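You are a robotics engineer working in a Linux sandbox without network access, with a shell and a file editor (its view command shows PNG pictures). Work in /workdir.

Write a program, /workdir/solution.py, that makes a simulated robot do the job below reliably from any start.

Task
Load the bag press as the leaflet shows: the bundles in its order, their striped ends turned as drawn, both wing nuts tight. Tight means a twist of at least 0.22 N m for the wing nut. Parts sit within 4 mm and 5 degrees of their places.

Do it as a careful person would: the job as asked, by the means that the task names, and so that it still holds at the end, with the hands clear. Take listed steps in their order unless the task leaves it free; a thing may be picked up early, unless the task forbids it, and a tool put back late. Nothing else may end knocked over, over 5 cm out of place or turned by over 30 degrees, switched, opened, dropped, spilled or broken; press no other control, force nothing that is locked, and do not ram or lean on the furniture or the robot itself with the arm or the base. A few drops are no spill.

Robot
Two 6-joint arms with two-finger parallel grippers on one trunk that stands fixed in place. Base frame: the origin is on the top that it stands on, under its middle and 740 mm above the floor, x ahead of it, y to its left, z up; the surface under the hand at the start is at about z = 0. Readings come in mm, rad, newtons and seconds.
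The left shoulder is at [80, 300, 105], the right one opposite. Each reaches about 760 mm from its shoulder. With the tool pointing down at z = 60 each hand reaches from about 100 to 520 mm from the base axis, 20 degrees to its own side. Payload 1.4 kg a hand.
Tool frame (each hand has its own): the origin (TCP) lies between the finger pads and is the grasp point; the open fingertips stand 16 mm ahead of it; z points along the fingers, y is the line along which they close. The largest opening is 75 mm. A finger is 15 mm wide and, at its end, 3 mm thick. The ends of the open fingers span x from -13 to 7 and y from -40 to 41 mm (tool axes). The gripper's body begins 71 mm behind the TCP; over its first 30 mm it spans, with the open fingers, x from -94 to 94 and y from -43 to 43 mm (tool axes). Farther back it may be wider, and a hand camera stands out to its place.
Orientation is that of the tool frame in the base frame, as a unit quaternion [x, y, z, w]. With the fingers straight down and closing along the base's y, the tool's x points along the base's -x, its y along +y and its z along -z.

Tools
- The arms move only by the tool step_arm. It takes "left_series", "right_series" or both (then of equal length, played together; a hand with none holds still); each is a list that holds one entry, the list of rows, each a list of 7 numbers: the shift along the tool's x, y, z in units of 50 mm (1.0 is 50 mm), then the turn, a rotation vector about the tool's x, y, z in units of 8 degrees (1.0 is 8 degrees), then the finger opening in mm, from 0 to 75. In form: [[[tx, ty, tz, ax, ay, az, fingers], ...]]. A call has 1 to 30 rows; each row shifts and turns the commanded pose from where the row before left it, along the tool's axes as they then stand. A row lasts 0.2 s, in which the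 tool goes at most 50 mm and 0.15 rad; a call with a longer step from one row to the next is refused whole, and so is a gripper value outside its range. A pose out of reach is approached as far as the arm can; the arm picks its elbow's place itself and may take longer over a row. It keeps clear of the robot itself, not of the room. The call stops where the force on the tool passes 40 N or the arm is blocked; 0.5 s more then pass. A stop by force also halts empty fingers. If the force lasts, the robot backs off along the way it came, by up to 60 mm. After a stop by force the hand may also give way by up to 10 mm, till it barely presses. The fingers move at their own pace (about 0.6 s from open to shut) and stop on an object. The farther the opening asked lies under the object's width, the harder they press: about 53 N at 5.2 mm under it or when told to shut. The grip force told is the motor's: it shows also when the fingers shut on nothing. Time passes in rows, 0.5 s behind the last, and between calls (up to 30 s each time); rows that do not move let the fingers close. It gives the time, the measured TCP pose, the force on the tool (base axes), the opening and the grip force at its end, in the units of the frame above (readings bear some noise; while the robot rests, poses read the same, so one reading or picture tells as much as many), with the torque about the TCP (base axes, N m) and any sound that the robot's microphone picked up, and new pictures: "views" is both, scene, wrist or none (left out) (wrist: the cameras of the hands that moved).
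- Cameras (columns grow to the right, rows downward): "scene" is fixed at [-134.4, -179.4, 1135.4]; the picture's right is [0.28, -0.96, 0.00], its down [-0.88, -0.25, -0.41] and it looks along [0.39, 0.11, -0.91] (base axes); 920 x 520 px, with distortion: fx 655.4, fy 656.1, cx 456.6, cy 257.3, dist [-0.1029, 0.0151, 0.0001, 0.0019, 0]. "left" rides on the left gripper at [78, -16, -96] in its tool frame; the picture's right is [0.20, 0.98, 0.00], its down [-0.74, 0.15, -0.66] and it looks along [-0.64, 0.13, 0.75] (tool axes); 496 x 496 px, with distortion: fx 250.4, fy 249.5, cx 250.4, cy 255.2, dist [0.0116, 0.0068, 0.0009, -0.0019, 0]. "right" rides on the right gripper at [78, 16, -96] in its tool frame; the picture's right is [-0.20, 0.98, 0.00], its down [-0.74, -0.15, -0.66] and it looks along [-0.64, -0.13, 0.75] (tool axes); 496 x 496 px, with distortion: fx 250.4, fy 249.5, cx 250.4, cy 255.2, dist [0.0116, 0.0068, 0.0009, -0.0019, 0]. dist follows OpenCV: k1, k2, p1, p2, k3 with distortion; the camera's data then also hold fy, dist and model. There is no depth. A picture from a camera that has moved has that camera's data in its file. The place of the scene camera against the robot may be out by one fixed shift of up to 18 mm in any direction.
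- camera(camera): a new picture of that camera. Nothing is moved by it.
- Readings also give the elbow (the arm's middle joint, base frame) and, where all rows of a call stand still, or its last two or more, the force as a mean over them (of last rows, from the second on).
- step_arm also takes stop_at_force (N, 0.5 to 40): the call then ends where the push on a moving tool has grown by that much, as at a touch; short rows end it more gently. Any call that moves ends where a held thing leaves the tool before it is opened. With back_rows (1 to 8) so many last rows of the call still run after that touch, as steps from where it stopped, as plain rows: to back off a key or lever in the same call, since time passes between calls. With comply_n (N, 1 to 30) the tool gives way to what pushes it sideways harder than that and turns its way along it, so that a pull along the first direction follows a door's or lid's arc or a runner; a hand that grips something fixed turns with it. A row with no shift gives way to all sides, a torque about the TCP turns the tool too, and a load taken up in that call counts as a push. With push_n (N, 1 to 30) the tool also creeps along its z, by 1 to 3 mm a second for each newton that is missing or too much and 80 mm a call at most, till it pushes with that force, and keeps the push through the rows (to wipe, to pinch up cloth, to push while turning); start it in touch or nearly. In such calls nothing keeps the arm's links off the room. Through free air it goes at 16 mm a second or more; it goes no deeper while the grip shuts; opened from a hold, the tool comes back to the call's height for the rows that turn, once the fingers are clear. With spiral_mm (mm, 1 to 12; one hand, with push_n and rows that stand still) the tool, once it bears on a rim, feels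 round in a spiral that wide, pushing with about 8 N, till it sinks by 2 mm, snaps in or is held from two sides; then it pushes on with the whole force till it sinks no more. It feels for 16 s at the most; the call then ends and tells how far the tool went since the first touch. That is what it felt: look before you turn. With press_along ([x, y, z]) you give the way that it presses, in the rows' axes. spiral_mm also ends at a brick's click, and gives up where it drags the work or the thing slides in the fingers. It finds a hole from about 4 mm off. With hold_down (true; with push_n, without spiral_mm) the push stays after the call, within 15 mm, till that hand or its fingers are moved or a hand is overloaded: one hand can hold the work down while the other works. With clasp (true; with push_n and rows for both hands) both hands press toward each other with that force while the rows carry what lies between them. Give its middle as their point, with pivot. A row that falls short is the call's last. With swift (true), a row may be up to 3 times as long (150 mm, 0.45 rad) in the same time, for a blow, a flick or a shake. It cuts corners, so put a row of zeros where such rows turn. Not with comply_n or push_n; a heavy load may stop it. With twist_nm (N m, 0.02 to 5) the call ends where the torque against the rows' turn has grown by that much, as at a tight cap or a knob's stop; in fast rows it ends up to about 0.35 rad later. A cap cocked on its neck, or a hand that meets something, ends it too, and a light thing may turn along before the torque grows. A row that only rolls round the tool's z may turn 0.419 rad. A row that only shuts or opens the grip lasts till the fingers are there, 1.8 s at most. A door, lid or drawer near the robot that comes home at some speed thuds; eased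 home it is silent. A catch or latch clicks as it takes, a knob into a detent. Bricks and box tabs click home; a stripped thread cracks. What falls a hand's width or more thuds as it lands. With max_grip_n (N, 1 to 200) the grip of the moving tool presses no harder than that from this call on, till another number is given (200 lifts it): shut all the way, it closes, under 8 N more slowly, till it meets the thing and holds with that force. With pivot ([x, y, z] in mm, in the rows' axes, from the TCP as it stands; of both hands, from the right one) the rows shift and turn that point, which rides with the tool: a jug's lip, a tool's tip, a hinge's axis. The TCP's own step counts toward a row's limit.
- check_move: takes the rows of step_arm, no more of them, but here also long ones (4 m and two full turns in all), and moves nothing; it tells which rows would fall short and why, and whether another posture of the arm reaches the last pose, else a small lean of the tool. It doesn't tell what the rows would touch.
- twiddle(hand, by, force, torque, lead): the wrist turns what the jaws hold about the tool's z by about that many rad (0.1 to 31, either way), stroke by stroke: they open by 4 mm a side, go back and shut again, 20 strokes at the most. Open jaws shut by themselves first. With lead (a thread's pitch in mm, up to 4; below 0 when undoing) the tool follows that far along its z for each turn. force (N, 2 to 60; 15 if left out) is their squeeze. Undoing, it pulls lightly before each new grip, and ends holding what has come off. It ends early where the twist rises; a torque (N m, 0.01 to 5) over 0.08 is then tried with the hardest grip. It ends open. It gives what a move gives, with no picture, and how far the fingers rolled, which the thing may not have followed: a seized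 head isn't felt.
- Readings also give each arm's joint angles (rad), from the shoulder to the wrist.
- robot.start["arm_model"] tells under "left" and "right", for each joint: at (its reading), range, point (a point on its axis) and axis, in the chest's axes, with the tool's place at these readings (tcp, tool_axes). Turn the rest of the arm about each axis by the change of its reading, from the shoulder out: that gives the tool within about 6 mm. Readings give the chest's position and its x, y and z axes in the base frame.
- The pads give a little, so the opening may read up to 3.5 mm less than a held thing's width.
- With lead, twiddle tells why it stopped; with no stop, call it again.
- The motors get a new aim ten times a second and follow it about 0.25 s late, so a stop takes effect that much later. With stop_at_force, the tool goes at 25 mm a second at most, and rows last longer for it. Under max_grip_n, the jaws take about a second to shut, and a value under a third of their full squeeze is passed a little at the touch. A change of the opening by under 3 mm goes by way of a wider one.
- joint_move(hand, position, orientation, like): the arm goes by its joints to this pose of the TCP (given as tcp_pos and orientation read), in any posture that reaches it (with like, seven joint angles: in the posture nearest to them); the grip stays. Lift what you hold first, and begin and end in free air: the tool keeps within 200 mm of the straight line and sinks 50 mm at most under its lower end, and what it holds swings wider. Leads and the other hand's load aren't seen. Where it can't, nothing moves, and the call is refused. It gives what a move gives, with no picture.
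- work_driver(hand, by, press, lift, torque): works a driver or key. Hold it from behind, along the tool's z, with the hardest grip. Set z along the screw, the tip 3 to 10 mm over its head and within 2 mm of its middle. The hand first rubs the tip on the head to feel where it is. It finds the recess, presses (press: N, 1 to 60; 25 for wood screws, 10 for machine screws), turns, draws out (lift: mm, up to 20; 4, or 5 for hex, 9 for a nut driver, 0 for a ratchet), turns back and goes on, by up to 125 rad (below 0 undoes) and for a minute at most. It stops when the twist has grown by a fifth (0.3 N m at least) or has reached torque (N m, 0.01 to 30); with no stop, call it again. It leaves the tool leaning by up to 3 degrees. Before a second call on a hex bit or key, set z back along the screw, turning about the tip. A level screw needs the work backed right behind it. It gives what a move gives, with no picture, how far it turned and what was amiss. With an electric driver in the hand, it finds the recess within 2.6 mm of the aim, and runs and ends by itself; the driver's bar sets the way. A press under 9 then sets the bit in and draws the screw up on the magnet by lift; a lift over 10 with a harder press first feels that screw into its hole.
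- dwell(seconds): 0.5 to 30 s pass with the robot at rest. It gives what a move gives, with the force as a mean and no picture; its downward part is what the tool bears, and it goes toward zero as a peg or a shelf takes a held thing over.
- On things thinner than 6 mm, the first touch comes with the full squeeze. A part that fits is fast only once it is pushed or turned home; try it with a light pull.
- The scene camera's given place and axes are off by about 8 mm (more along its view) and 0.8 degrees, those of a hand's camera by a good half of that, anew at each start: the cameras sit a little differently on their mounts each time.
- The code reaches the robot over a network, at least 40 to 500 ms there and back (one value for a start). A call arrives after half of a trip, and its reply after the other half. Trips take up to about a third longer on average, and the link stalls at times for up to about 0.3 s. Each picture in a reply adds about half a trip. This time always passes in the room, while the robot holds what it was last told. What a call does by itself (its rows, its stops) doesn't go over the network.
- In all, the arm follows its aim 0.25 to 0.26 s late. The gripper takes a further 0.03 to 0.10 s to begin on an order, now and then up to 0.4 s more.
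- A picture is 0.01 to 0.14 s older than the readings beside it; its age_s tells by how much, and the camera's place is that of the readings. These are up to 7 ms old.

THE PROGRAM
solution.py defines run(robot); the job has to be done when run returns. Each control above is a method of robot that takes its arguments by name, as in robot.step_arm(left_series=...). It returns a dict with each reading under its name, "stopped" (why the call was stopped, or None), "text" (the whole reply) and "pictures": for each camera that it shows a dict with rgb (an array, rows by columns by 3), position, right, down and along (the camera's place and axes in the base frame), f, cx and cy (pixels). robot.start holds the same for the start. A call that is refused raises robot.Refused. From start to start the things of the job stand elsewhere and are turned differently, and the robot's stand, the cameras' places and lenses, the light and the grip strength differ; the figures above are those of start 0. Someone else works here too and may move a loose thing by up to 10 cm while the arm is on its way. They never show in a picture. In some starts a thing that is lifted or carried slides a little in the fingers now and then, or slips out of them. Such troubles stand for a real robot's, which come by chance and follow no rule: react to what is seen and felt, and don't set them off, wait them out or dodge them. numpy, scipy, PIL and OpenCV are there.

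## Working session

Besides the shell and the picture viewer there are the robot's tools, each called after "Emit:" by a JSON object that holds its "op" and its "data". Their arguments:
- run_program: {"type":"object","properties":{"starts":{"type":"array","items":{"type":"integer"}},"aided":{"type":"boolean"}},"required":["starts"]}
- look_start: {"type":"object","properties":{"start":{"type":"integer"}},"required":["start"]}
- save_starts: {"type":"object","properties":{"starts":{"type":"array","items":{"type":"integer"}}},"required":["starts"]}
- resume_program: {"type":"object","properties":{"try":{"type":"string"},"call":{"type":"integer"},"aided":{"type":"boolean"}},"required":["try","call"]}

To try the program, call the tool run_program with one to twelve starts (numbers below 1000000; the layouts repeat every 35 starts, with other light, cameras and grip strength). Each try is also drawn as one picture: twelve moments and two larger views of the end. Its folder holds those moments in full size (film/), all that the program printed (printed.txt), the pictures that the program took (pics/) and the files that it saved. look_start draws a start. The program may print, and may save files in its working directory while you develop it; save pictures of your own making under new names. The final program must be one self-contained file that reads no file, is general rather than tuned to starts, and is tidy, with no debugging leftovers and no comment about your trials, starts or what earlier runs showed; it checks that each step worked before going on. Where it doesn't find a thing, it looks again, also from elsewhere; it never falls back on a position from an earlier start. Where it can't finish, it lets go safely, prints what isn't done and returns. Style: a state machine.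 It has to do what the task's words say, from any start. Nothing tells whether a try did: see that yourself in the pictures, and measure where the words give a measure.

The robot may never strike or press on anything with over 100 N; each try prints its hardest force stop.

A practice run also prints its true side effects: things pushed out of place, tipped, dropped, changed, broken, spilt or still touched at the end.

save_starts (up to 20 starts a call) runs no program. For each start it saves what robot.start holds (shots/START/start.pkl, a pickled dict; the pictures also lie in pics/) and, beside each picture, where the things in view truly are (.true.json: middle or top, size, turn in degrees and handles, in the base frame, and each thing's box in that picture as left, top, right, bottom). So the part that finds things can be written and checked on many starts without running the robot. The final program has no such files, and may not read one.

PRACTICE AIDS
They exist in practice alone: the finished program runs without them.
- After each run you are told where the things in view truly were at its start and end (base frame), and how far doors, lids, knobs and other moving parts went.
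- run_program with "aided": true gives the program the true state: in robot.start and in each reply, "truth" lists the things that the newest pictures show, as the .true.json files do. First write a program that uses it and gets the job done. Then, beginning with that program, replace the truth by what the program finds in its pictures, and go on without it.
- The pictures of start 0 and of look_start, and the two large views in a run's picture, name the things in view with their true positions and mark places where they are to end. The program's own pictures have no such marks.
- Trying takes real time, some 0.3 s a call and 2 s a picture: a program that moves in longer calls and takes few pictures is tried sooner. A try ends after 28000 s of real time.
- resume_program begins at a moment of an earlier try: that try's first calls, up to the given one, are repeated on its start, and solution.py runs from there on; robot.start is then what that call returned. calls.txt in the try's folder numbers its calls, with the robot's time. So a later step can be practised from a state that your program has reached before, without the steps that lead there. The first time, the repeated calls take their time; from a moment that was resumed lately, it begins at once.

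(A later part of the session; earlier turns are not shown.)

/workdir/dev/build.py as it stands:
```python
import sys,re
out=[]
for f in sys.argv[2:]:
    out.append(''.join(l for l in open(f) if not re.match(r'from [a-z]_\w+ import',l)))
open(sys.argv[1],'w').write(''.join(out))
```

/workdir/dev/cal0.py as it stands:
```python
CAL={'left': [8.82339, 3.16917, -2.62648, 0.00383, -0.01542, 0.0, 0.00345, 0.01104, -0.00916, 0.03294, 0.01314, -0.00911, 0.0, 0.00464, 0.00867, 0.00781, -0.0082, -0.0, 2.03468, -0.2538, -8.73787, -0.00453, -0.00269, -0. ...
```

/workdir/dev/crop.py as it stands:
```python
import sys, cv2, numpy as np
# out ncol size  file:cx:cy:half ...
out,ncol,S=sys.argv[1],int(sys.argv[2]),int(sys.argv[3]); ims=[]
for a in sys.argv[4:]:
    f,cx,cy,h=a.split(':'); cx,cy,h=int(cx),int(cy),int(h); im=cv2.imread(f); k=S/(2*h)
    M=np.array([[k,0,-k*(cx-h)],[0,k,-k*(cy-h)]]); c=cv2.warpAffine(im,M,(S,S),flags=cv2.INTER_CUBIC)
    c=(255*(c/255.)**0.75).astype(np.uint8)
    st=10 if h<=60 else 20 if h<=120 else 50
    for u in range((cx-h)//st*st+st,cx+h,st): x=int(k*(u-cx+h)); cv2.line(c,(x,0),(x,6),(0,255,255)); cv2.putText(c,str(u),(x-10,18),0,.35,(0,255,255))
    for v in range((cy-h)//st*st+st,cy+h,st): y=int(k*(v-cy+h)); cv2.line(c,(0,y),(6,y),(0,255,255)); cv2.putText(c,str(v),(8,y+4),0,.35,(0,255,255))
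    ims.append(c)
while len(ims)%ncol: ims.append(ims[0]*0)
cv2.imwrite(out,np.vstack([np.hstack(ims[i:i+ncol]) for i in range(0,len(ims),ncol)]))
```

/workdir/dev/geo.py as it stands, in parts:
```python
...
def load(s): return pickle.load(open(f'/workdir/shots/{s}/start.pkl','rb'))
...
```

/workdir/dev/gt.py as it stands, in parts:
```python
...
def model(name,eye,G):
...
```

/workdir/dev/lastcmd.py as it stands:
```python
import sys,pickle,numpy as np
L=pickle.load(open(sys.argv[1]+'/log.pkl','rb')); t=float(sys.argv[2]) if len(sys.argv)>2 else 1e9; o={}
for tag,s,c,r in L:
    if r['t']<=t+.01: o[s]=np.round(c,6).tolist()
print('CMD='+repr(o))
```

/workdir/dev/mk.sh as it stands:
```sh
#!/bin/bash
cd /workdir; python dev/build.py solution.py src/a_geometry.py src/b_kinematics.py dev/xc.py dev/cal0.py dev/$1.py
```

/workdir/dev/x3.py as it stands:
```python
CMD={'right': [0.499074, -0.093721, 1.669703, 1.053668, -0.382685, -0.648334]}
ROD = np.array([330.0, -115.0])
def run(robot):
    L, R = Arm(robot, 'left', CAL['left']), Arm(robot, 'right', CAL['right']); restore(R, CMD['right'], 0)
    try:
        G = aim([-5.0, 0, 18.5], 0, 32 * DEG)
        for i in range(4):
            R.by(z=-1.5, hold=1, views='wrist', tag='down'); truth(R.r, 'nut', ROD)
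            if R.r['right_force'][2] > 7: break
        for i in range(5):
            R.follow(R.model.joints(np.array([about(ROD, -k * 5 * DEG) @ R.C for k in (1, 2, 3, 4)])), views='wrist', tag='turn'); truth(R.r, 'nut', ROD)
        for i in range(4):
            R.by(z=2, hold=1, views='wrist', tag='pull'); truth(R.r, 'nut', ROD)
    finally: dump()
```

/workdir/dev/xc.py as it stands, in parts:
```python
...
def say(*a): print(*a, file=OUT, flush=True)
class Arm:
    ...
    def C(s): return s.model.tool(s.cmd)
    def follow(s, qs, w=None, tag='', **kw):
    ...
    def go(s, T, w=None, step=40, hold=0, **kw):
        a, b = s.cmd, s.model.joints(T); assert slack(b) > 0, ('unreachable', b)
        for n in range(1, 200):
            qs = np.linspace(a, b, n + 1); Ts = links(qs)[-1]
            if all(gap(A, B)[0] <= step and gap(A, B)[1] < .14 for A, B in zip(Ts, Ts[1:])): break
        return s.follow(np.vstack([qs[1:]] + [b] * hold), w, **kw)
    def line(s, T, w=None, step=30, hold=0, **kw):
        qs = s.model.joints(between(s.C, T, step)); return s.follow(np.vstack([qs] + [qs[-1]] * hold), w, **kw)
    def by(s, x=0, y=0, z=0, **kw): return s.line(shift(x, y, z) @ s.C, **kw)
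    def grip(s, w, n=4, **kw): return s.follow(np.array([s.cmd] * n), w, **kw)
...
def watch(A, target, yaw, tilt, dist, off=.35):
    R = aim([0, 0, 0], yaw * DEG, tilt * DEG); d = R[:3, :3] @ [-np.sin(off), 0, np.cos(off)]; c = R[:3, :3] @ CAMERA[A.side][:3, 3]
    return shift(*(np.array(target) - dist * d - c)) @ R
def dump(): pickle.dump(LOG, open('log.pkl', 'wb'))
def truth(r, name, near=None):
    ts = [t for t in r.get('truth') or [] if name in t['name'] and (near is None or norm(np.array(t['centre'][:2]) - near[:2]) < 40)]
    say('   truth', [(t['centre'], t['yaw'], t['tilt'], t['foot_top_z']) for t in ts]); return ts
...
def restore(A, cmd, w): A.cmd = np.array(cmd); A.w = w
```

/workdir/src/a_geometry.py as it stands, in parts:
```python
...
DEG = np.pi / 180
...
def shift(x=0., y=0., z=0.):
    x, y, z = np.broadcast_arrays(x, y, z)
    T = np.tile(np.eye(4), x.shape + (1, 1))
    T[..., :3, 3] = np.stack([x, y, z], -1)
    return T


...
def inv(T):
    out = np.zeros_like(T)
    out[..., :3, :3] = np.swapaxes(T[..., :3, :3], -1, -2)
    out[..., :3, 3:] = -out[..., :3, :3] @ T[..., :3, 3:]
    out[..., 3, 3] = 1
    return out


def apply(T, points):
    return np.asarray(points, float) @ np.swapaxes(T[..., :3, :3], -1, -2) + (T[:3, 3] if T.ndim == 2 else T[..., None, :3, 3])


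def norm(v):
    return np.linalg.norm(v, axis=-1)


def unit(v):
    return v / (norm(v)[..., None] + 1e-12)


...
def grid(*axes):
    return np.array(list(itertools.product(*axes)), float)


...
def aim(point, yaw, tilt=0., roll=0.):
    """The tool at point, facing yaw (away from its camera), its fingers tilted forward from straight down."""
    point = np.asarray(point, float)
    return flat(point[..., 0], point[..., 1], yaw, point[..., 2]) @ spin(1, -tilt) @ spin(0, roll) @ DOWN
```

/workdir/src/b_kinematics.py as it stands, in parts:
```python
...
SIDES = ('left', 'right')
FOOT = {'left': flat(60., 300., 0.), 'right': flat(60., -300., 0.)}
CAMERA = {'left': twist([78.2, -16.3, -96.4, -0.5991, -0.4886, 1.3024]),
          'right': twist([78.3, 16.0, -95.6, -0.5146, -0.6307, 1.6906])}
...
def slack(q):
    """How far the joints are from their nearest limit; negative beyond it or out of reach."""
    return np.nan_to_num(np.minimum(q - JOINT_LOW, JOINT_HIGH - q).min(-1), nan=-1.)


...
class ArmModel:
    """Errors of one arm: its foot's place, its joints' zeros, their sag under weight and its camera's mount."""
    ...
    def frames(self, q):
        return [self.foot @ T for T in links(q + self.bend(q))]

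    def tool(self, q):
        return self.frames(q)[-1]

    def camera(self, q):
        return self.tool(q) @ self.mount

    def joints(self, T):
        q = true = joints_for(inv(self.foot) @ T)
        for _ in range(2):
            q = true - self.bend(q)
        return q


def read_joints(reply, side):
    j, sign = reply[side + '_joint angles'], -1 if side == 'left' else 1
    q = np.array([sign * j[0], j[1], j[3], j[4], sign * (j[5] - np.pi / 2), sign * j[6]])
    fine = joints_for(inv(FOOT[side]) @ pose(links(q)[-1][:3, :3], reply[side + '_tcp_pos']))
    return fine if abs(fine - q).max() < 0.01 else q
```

```bash
cd /workdir; d=$(ls -d runs/*|tail -1); cut -c1-170 $d/out.txt | paste - - | sed 's/  */ /g'; tail -n 10 $d/calls.txt | tr '\n' ';'
```

```text
down r t 58.8 at [ 327.73 -119.66 190.38] lag [-1.25 -1.12 -0.25] dq [-4 1 -1 9 -7 -7] F [2.4 0.2 6.4] w 20.0 53.2 	 truth [([330.0, -115.0, 185.0], 71.0, 0, [172.0, 198.0])]
down r t 59.7 at [ 327.64 -119.66 190.02] lag [-1.33 -1.11 0.89] dq [-4 -2 -2 9 -7 -6] F [1.5 0.7 9. ] w 19.8 53.2 	 truth [([330.0, -115.0, 185.0], 70.0, 0, [172.0, 198.0])]
turn r t 61.1 at [ 326.47 -118.45 189.84] lag [-1.35 -0.47 0.71] dq [-2 -2 -2 7 -6 -6] F [ 1.9 -2. 6.6] w 19.8 52.8 	 truth [([330.0, -115.0, 185.0], 50.0, 0, [172.0, 198.0])]
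turn r t 62.5 at [ 325.66 -117.45 189.73] lag [-1.27 -0.39 0.6 ] dq [-1 -6 3 1 -6 -5] F [-2.5 -3.3 1.1] w 19.8 53.2 	 truth [([330.0, -115.0, 185.0], 30.0, 0, [172.0, 198.0])]
turn r t 63.9 at [ 325.41 -116.2 189.54] lag [-1. -0.32 0.41] dq [ 0 -8 6 -4 -5 -9] F [ 0.1 -2.9 5.1] w 19.8 52.8 	 truth [([330.0, -115.0, 185.0], 11.0, 0, [172.0, 198.0])]
turn r t 65.2 at [ 325.54 -115.04 189.77] lag [-0.78 -0.43 0.64] dq [ 1 -7 5 -3 -1 -3] F [-3.7 -4.2 -0.5] w 19.8 52.9 	 truth [([330.0, -115.0, 185.0], -10.0, 0, [171.0, 198.0])]
turn r t 66.6 at [ 326.31 -113.67 189.79] lag [-0.37 -0.29 0.66] dq [ 0 -7 6 -7 -1 -7] F [-2.5 -3.4 -0.8] w 19.8 52.6 	 truth [([330.0, -115.0, 184.0], -29.0, 0, [171.0, 198.0])]
pull r t 67.6 at [ 326.41 -113.66 190.04] lag [-0.27 -0.28 -1.09] dq [ 0 -6 11 -10 -1 -7] F [-2.5 -3.5 -3.1] w 19.8 52.9 	 truth [([330.0, -115.0, 184.0], -29.0, 0, [171.0, 198.0])]
pull r t 68.6 at [ 326.7 -113.84 190.39] lag [ 0.02 -0.46 -2.73] dq [ -1 -4 15 -12 0 -1] F [-3.6 -4.6 -9.4] w 19.8 53.1 	 truth [([330.0, -115.0, 184.0], -30.0, 0, [171.0, 198.0])]
pull r t 69.5 at [ 326.49 -113.33 190.89] lag [-0.19 0.05 -4.24] dq [-2 2 14 -8 -5 5] F [ -1.9 -4.1 -12.2] w 20.0 53.0 	 truth [([330.0, -115.0, 184.0], -30.0, 0, [171.0, 198.0])]
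pull r t 70.5 at [ 326.28 -113.12 191.35] lag [-0.39 0.26 -5.78] dq [-3 4 16 -9 -9 7] F [ -1.3 -6.3 -18.4] w 20.0 53.1 	 truth [([330.0, -115.0, 184.0], -30.0, 0, [171.0, 198.0])]
59 59.7 s step_arm;60 61.1 s step_arm;61 62.5 s step_arm;62 63.9 s step_arm;63 65.2 s step_arm;64 66.6 s step_arm;65 67.6 s step_arm;66 68.6 s step_arm;67 69.5 s step_arm;68 70.5 s step_arm;
```

```bash
cd /workdir; (python dev/lastcmd.py runs/012_start0 66.6; cat <<'E'
ROD = np.array([330.0, -115.0])
def run(robot):
    L, R = Arm(robot, 'left', CAL['left']), Arm(robot, 'right', CAL['right']); restore(R, CMD['right'], 0)
    try:
        R.grip(45, tag='open'); R.by(z=35, step=10, tag='up')
        tip = lambda a, z, r=22: aim([ROD[0] + r * np.cos(a * DEG), ROD[1] + r * np.sin(a * DEG), z], 34 * DEG, 20 * DEG) @ shift(-1, 0, -14)
        R.go(tip(60, 215), w=0, hold=2, views='wrist', tag='over'); truth(R.r, 'nut', ROD)
        R.line(tip(60, 184), step=8, tag='down')
        for k in range(9):
            R.follow(R.model.joints(np.array([tip(60 - 30 * i, 184 - 1.5 * k) for i in range(1, 13)])), views='wrist', tag='circle'); ts = truth(R.r, 'nut', ROD)
            if R.r['stopped'] or norm(R.r['right_force']) > 12: break
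    finally: dump()
E
) > dev/x3.py; dev/mk.sh x3
```

```text
(no output)
```

Emit:
{"op": "resume_program", "data": {"try": "012_start0", "call": 64, "aided": true}}

```text
start 0: the program ran to its end; ended at 80 s after 6 calls; force stops 0; side effects: pr nut1 is still touched; picture: runs/013_start0/film.png
truly, at the start (base frame, mm): orange bundle middle [385.0, 299.0, 10.0], turned -3.0 degrees; press board middle [247.0, -235.0, 5.0], turned -179.0 degrees; purple bundle middle [289.0, 188.0, 10.0], turned 12.0 degrees; press board middle [413.0, -356.0, 5.0], turned 6.0 degrees; pink bundle middle [268.0, 394.0, 10.0], turned -168.0 degrees; top beam middle [298.0, -488.0, 9.0], turned -162.0 degrees; spacer sleeve middle [421.0, -54.0, 15.0], turned 66.0 degrees; spacer sleeve middle [412.0, 217.0, 15.0], turned -18.0 degrees; thick washer middle [97.0, -145.0, 4.0], turned -83.0 degrees; thick washer middle [175.0, 31.0, 4.0], turned 167.0 degrees; wing nut middle [211.0, 96.0, 13.0], turned -10.0 degrees; wing nut middle [243.0, -143.0, 13.0], turned 100.0 degrees; blotting paper ream middle [650.0, 440.0, 15.0], turned -88.0 degrees; leaflet middle [595.0, -1.0, 133.0], turned -99.0 degrees
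truly, at the end (base frame, mm): orange bundle middle [385.0, 299.0, 10.0], turned -3.0 degrees; press board middle [247.0, -235.0, 5.0], turned -179.0 degrees; purple bundle middle [289.0, 188.0, 10.0], turned 12.0 degrees; press board middle [413.0, -356.0, 5.0], turned 6.0 degrees; pink bundle middle [268.0, 394.0, 10.0], turned -168.0 degrees; top beam middle [298.0, -488.0, 9.0], turned -162.0 degrees; spacer sleeve middle [421.0, -54.0, 15.0], turned 66.0 degrees; spacer sleeve middle [412.0, 217.0, 15.0], turned -18.0 degrees; thick washer middle [97.0, -145.0, 4.0], turned -83.0 degrees; thick washer middle [175.0, 31.0, 4.0], turned 167.0 degrees; wing nut middle [211.0, 96.0, 13.0], turned -10.0 degrees; wing nut middle [330.0, -115.0, 184.0], turned 173.0 degrees; leaflet middle [595.0, -1.0, 133.0], turned -99.0 degrees
```

```bash
cd /workdir; d=$(ls -d runs/*|tail -1); cut -c1-170 $d/out.txt | sed 's/  */ /g'; ls $d/pics/*.png | xargs -n1 basename | tr '\n' ' '
```

```text
open r t 68.2 at [ 326.02 -113.57 189.82] lag [-0.66 -0.2 0.69] dq [ 1 -6 5 -4 0 -3] F [-0.6 0.2 1. ] w 44.8 0.1 
up r t 69.5 at [ 326.4 -113.59 222.9 ] lag [-0.27 -0.22 -1.22] dq [ 0 -9 16 -13 -1 -3] F [-2.5 -3.8 -3. ] w 44.8 0.0 
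over r t 72.3 at [337.32 -99.08 228.21] lag [-0.49 -0.98 -0.29] dq [1 0 1 4 6 5] F [-3.1 -1.9 -3. ] w 0.0 39.7 
 truth [([330.0, -115.0, 184.0], -29.0, 0, [171.0, 198.0])]
down r t 73.7 at [337.72 -99.58 196.84] lag [-0.08 -1.48 -0.66] dq [-1 3 -2 6 5 3] F [3.2 3.6 2.9] w 0.0 39.1 
circle r t 76.6 at [ 332.66 -123.62 197.69] lag [ -5.15 -25.52 0.19] dq [ -7 0 -7 85 85 -24] F [ 1.1 -7.8 8.7] w 0.0 39.3 
 truth [([330.0, -115.0, 184.0], -120.0, 0, [171.0, 197.0])]
circle r t 79.7 at [ 312.29 -123.73 194.84] lag [-25.52 -25.63 -1.15] dq [ -5 -14 8 138 21 -5] F [-9.9 -7.2 3.5] w 0.0 39.5 
 truth [([330.0, -115.0, 184.0], 173.0, 0, [171.0, 197.0])]
079_right.png 083_right.png 086_right.png 087_right.png 
```

```bash
cd /workdir; d=runs/013_start0/pics; python dev/crop.py tmp/a.png 4 370 $d/083_right.png:250:220:100 $d/086_right.png:250:220:100 $d/087_right.png:250:220:100; python - <<'E'
import pickle
for t,s,c,r in pickle.load(open('/workdir/runs/013_start0/log.pkl','rb')): print(t,r['right_ft_torque'])
for t,s,c,r in pickle.load(open('/workdir/runs/012_start0/log.pkl','rb')): print(t,r['right_ft_torque'],end=' ')
E
```

```text
open [0.0, 0.05, 0.05]
up [0.04, -0.05, 0.04]
over [-0.04, 0.02, -0.05]
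down [-0.05, 0.04, -0.04]
circle [-0.21, 0.08, -0.08]
circle [-0.06, -0.1, -0.05]
down [-0.17, 0.29, 0.05] down [-0.19, 0.25, 0.05] turn [0.19, 0.13, 0.11] turn [0.03, 0.06, 0.15] turn [0.06, 0.18, 0.1] turn [0.18, -0.23, 0.11] turn [-0.02, 0.07, 0.05] pull [0.12, -0.14, 0.04] pull [0.24, -0.33, 0.03] pull [0.32, -0.39, 0.02] pull [0.33, -0.37, -0.02] 
```

View /workdir/tmp/a.png

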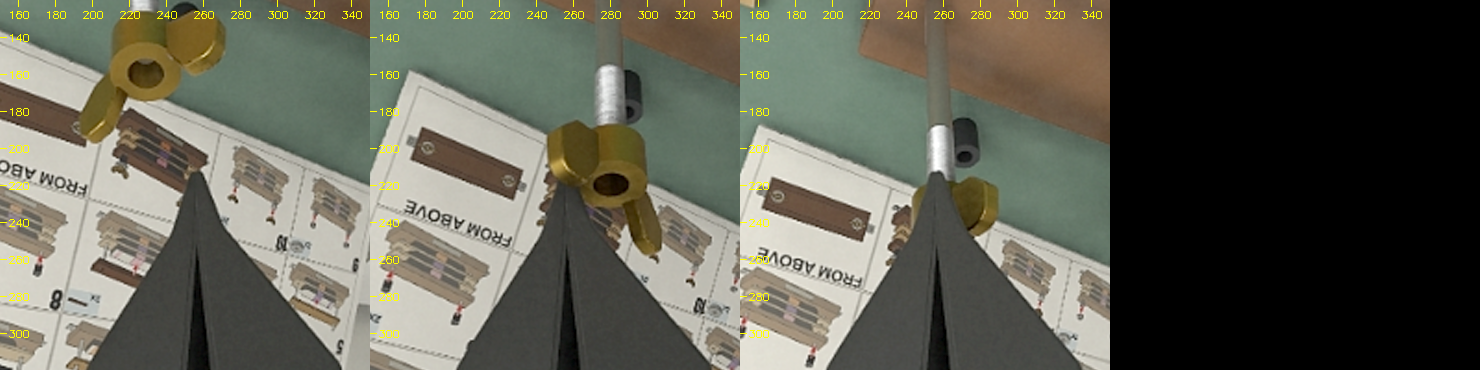

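```bash
cd /workdir
cat > src/c_shapes.py <<'E'
from b_kinematics import *
# ------------------------------------------------------------------------------------------
# Shapes, for finding things in pictures and for keeping clear of them.
# A part's frame lies in the middle of its underside, with x along its length.
# ------------------------------------------------------------------------------------------


class Solid:
    """A convex body: its face planes, and points along its edges with the two faces that meet there."""

    def __init__(self, corners, tones=(), step=10.):
        hull = ConvexHull(corners)
        self.tones, self.corners = tones, hull.points[hull.vertices]
        self.planes = np.unique(hull.equations.round(5), axis=0)
        self.middle = (hull.min_bound + hull.max_bound) / 2
        self.radius = norm(self.corners - self.middle).max()
        rows = []
        for i, k in itertools.product(range(len(hull.simplices)), range(3)):
            j = hull.neighbors[i, k]
            a, b = hull.points[np.delete(hull.simplices[i], k)]
            one, other = hull.equations[[i, j], :3]
            if i < j and one @ other < 0.9999:
                n = max(round(norm(b - a) / step), 1)
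                along = unit(b - a) * np.sign(np.cross(one, other) @ (b - a))
                rows += [[a + (b - a) * (m + 0.5) / n, along, one, other] for m in range(n)]
        self.edge, self.along, self.face_a, self.face_b = np.swapaxes(rows, 0, 1)
        self.points = np.vstack([self.corners, self.edge])

    def distance(self, points):
        return (points @ self.planes[:, :3].T + self.planes[:, 3]).max(-1)

    def outline(self, eye):
        """Points and directions of the edges that bound the body as seen from eye."""
        a, b = (((eye - self.edge) * face).sum(1) > 0 for face in (self.face_a, self.face_b))
        return self.edge[a != b], (self.along * np.where(a, 1, -1)[:, None])[a != b]

    def hides(self, eye, points, margin=-0.3):
        """Which points lie behind or inside the body, grown by margin."""
        outside = self.planes[:, :3] @ eye + self.planes[:, 3] - margin
        rate = (points - eye) @ self.planes[:, :3].T
        at = -outside / np.where(abs(rate) < 1e-9, 1e-9, rate)
        return np.where(rate < 0, at, 0).max(1).clip(0) < np.where(rate >= 0, at, 1).min(1).clip(max=1)


def box(x, y, z, *more):
    return Solid(grid(x, y, z), *more)


def prism(outline, z, *more):
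    return Solid([[*p, h] for p in outline for h in z], *more)


def circle(radius, x=0., n=24):
    a = np.arange(n) * 2 * np.pi / n
    return np.c_[x + radius * np.cos(a), radius * np.sin(a)]


def pair(half):
    return -half, half


ROD_X, ROD_TOP, ROD_RADIUS, PRESS_TOP = 115., 176., 5., 28.
HEIGHT = {'bundle': 20., 'board': 9., 'beam': 18., 'sleeve': 30., 'washer': 8., 'nut': 26.}
WIDTH = {'bundle': 52., 'board': 54., 'beam': 54., 'sleeve': 22., 'washer': 34., 'nut': 21.}
LENGTH = {'bundle': 180., 'board': 270., 'beam': 280., 'sleeve': 22., 'washer': 34., 'nut': 54.}

BULK = {kind: [box(pair(LENGTH[kind] / 2), pair(WIDTH[kind] / 2), (0, HEIGHT[kind]))] for kind in HEIGHT}
BULK.update({kind: [prism(circle(WIDTH[kind] / 2 + 0.5, n=8), (0, HEIGHT[kind]))] for kind in ('sleeve', 'washer')})
BULK['press'] = [box(pair(145), pair(45), (0, PRESS_TOP)), box(pair(165), pair(12), (0, 6))]
BULK['press'] += [prism(circle(ROD_RADIUS + 0.5, x, 6), (PRESS_TOP, ROD_TOP)) for x in pair(ROD_X)]
BULK['ream'] = [box(pair(150), pair(100), (0, 30), (), 20)]
BULK['leaflet'] = [Solid([[x, y, z] for y in pair(212) for x, z in ((-5, 0), (195, 0), (140, 268), (160, 268))], (), 20)]

TRUNK = [(np.eye(4), prism(circle(52, n=8), (0, 900), (), 25))]
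TRUNK += [(FOOT[side], solid) for side in SIDES
          for solid in (box(pair(40), pair(102), (0, 12), (), 20), box(pair(45), pair(45), (0, 140), (), 20))]
LINK_BULK = [[box(pair(36), pair(42), (-35, 300), (), 30)], [box((-85, 36), pair(38), (-35, 280), (), 30)],
             [box((-100, 36), pair(36), (0, 110), (), 20)], []]


def finger_bulk(opening, sign):
    inner = [(x, 0, z) for x, z in ((7, 16), (-6, 16), (-95, -45), (7, -45))]
    outer = [(7, 3, 16), (-6, 3, 16), (7, 24, -38), (-30, 24, -38), (-95, 12, -45)]
    carriage = grid((-60, 10), (0, 36), (-56, -34))
    return [Solid((np.array(corners) + [0, opening / 2, 0]) * [1, sign, 1]) for corners in (inner + outer, carriage)]


def hand_bulk(side):
    y = CAMERA[side][1, 3]
    return [box((-95, 6), pair(47), (-85, -45)), box((-95, -14), pair(32), (-140, -85)),
            box((75, 106), (y - 11, y + 11), (-122, -92)),
            Solid([[x, v, z] for x, u, zs in ((-14, 0, (-130, -114)), (80, y, (-118, -102))) for v in (u - 8, u + 8) for z in zs])]


E
cat > dev/draw.py <<'E'
import sys; sys.path[:0]=['/workdir/src','/workdir/dev']
from c_shapes import *
import pickle
np.set_printoptions(precision=2,suppress=True,linewidth=200)
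def proj(p,Y):
    K=np.array([[p['f'],0,p['cx']],[0,p['fy'],p['cy']],[0,0,1]]); return cv2.projectPoints(np.asarray(Y,float),np.zeros(3),np.zeros(3),K,np.array(p['dist'],float))[0][:,0]
def wire(im,p,M,solids,sc,col=(0,0,255),org=(0,0)):
    for s in solids:
        Y=apply(M,s.corners)
        if Y[:,2].min()<10: continue
        u=(proj(p,Y)-org+.5)*sc-.5; h=cv2.convexHull(u.astype(np.float32)); cv2.polylines(im,[(h*8).astype(np.int32)],True,col,1,cv2.LINE_AA,3)
def big(p,sc,g=.7): return cv2.resize((255*(p['rgb'][...,::-1]/255.)**g).astype(np.uint8),None,fx=sc,fy=sc,interpolation=cv2.INTER_CUBIC)
E
cat > dev/x4.py <<'E'
def run(robot):
    L, R = Arm(robot, 'left', CAL['left']), Arm(robot, 'right', CAL['right'])
    try:
        L.go(aim([380, 300, 230], 0, 25 * DEG), tag='up'); R.go(aim([380, -300, 230], 0, 25 * DEG), w=54, tag='up')
        for yaw, tilt in ((0, 20), (100, 10), (-70, 10)):
            T = aim([330, -170, 215 if yaw==0 else 195], yaw * DEG, tilt * DEG)
            if yaw: T = aim([300, -260, 150], yaw * DEG, 0)
            R.go(T, tag='pose')
            c = apply(T, [-10, 0, -60])
            for dist, tl in ((330, 62),):
                W = watch(L, c, np.arctan2(c[1] - 300, c[0] - 60) / DEG - 10, tl, dist, .45)
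                say(slack(L.model.joints(W)), W[:3,3]); L.go(W, hold=1, views='wrist', tag='watch')
        R.go(aim([380, -400, 230], 0, 25 * DEG), tag='up')
        for yaw in (0, -100):
            T = aim([330, 200, 215], 0, 20 * DEG) if not yaw else aim([300, 260, 150], yaw * DEG, 0)
            L.go(aim([380, 300, 230], 0, 25 * DEG), w=54); L.go(T, tag='pose'); c = apply(T, [-10, 0, -60])
            R.go(watch(R, c, np.arctan2(c[1] + 300, c[0] - 60) / DEG + 10, 62, 330, .45), hold=1, views='wrist', tag='watch')
    finally: dump()
E
cat > tmp/t.py <<'E'
import sys; sys.path[:0]=['dev','src']
from xc import *
from cal0 import *
class R: start=pickle.load(open('shots/0/start.pkl','rb'))
L=Arm(R,'left',CAL['left'])
for T in (aim([330,-170,215],0,20*DEG),aim([300,-260,150],100*DEG,0)):
    c=apply(T,[-10,0,-60]); W=watch(L,c,np.arctan2(c[1]-300,c[0]-60)/DEG-10,62,330,.45); print(W[:3,3],L.model.joints(W))
E
python tmp/t.py; rm -f out.txt; dev/mk.sh x4
```

```text
[267.14  32.04 311.36] [-0.74 -0.35  1.68  0.73  0.43  0.25]
[265.87 -44.12 246.55] [-0.91 -0.21  1.85  0.4   0.37  0.21]
```

Emit:
{"op": "run_program", "data": {"starts": [0], "aided": true}}

```text
start 0: the program ran to its end; ended at 34 s after 15 calls; force stops 0; side effects: none; picture: runs/014_start0/film.png
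truly, at the start (base frame, mm): orange bundle middle [385.0, 299.0, 10.0], turned -3.0 degrees; press board middle [247.0, -235.0, 5.0], turned -179.0 degrees; purple bundle middle [289.0, 188.0, 10.0], turned 12.0 degrees; press board middle [413.0, -356.0, 5.0], turned 6.0 degrees; pink bundle middle [268.0, 394.0, 10.0], turned -168.0 degrees; top beam middle [298.0, -488.0, 9.0], turned -162.0 degrees; spacer sleeve middle [421.0, -54.0, 15.0], turned 66.0 degrees; spacer sleeve middle [412.0, 217.0, 15.0], turned -18.0 degrees; thick washer middle [97.0, -145.0, 4.0], turned -83.0 degrees; thick washer middle [175.0, 31.0, 4.0], turned 167.0 degrees; wing nut middle [211.0, 96.0, 13.0], turned -10.0 degrees; wing nut middle [243.0, -143.0, 13.0], turned 100.0 degrees; blotting paper ream middle [650.0, 440.0, 15.0], turned -88.0 degrees; leaflet middle [595.0, -1.0, 133.0], turned -99.0 degrees
truly, at the end (base frame, mm): orange bundle middle [385.0, 299.0, 10.0], turned -3.0 degrees; press board middle [247.0, -235.0, 5.0], turned -179.0 degrees; purple bundle middle [289.0, 188.0, 10.0], turned 12.0 degrees; press board middle [413.0, -356.0, 5.0], turned 6.0 degrees; pink bundle middle [268.0, 394.0, 10.0], turned -168.0 degrees; top beam middle [298.0, -488.0, 9.0], turned -162.0 degrees; spacer sleeve middle [412.0, 217.0, 15.0], turned -18.0 degrees; thick washer middle [97.0, -145.0, 4.0], turned -83.0 degrees; thick washer middle [175.0, 31.0, 4.0], turned 167.0 degrees; wing nut middle [211.0, 96.0, 13.0], turned -10.0 degrees; wing nut middle [243.0, -143.0, 13.0], turned 100.0 degrees; leaflet middle [595.0, -1.0, 133.0], turned -99.0 degrees; blotting paper ream middle [650.0, 440.0, 15.0], turned -88.0 degrees
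```

```bash
cd /workdir; cat > tmp/t.py <<'E'
import sys; sys.path[:0]=['dev','src']
from draw import *
from cal0 import *
M={s:ArmModel(s,np.array(CAL[s])) for s in SIDES}; ims=[]
for tag,s,c,r in pickle.load(open(sys.argv[1]+'/log.pkl','rb')):
    if tag!='watch': continue
    o=[x for x in SIDES if x!=s][0]; p=r['pictures'][s]; im=big(p,2,.55); C=inv(M[s].camera(read_joints(r,s))); F=M[o].frames(read_joints(r,o)); w=r[o+'_gripper_width']
    wire(im,p,C@F[-1],hand_bulk(o),2); wire(im,p,C@F[-1],finger_bulk(w,1)+finger_bulk(w,-1),2,(0,255,255))
    for T,b in zip(F,LINK_BULK): wire(im,p,C@T,b,2,(255,200,0))
    ims.append(im[220:820,200:800][::-1,::-1])
ims+=[ims[0]*0]*(6-len(ims))
cv2.imwrite('tmp/a.png',np.vstack([np.hstack(ims[:3]),np.hstack(ims[3:])]))
E
python tmp/t.py $(ls -d runs/*|tail -1)
```

```text
(no output)
```

View /workdir/tmp/a.png

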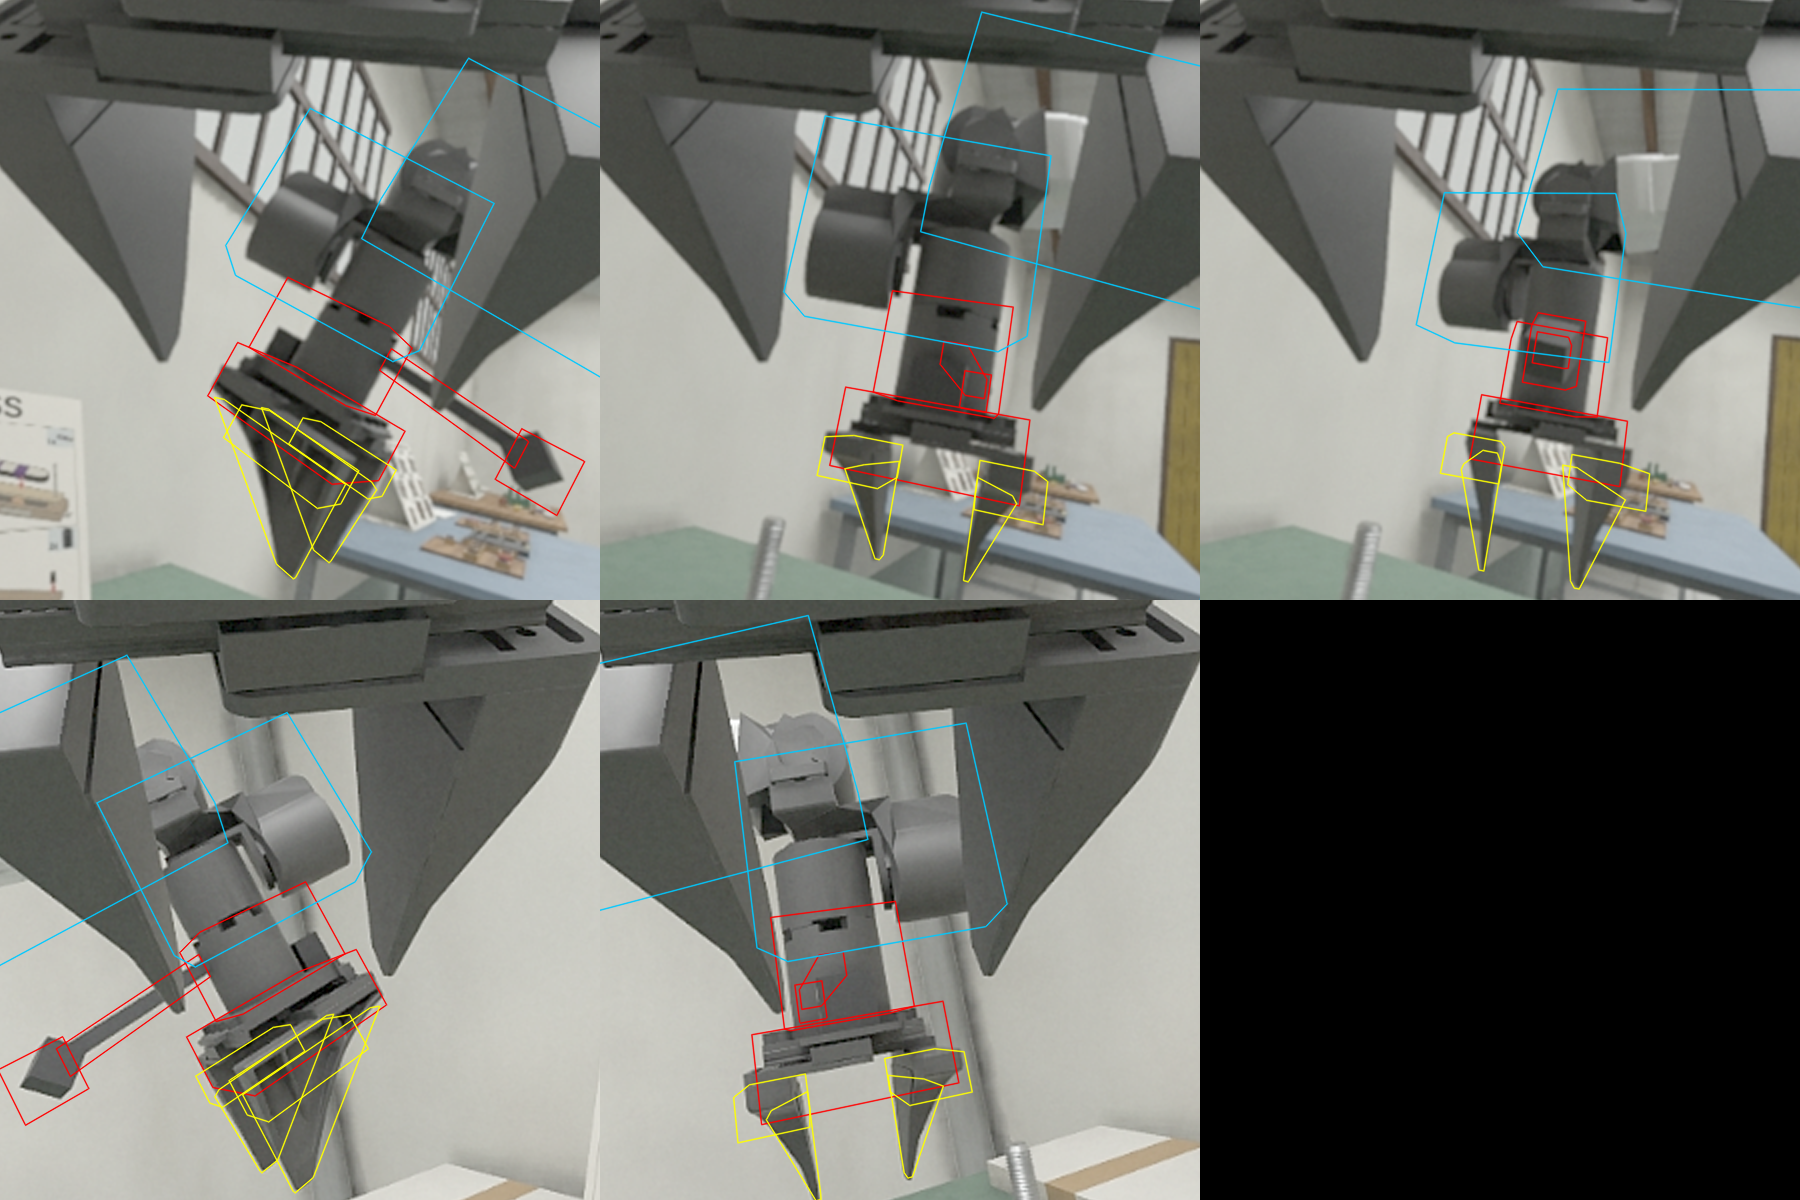

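```bash
cd /workdir; cat > tmp/t.py <<'E'
import sys; sys.path[:0]=['dev','src']
from draw import *
from cal0 import *
M={s:ArmModel(s,np.array(CAL[s])) for s in SIDES}; ims=[]
W=[x for x in pickle.load(open(sys.argv[1]+'/log.pkl','rb')) if x[0]=='watch']
for i,ax,val in((0,1,0),(3,1,0),(4,0,-20)):
    tag,s,c,r=W[i]; o=[x for x in SIDES if x!=s][0]; p=r['pictures'][s]; T=inv(M[s].camera(read_joints(r,s)))@M[o].tool(read_joints(r,o)); print(inv(T)[:3,3])
    a,z=np.meshgrid(np.arange(-120,120,.4),np.arange(-230,30,.4)); P=np.stack([a,0*a+val,z] if ax==1 else [0*a+val,a,z],-1)
    u=proj(p,apply(T,P.reshape(-1,3))).reshape(*a.shape,2).astype(np.float32); im=cv2.remap(big(p,1,.5),u[...,0],u[...,1],cv2.INTER_CUBIC)
    for g in range(-100,120,20):
        for h in range(-220,30,20): cv2.circle(im,(int((g+120)/.4),int((h+230)/.4)),1,(0,0,255),-1)
        cv2.putText(im,str(g),(int((g+120)/.4)-12,645),0,.4,(255,0,0))
    for h in range(-220,30,20): cv2.putText(im,str(h),(0,int((h+230)/.4)+4),0,.4,(255,0,0))
    ims.append(im)
cv2.imwrite('tmp/a.png',np.hstack(ims))
E
python tmp/t.py $(ls -d runs/*|tail -1)
```

```text
[  89.54  322.89 -107.83]
[  74.93 -321.44 -108.28]
[-344.98  -20.6   -79.51]
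```

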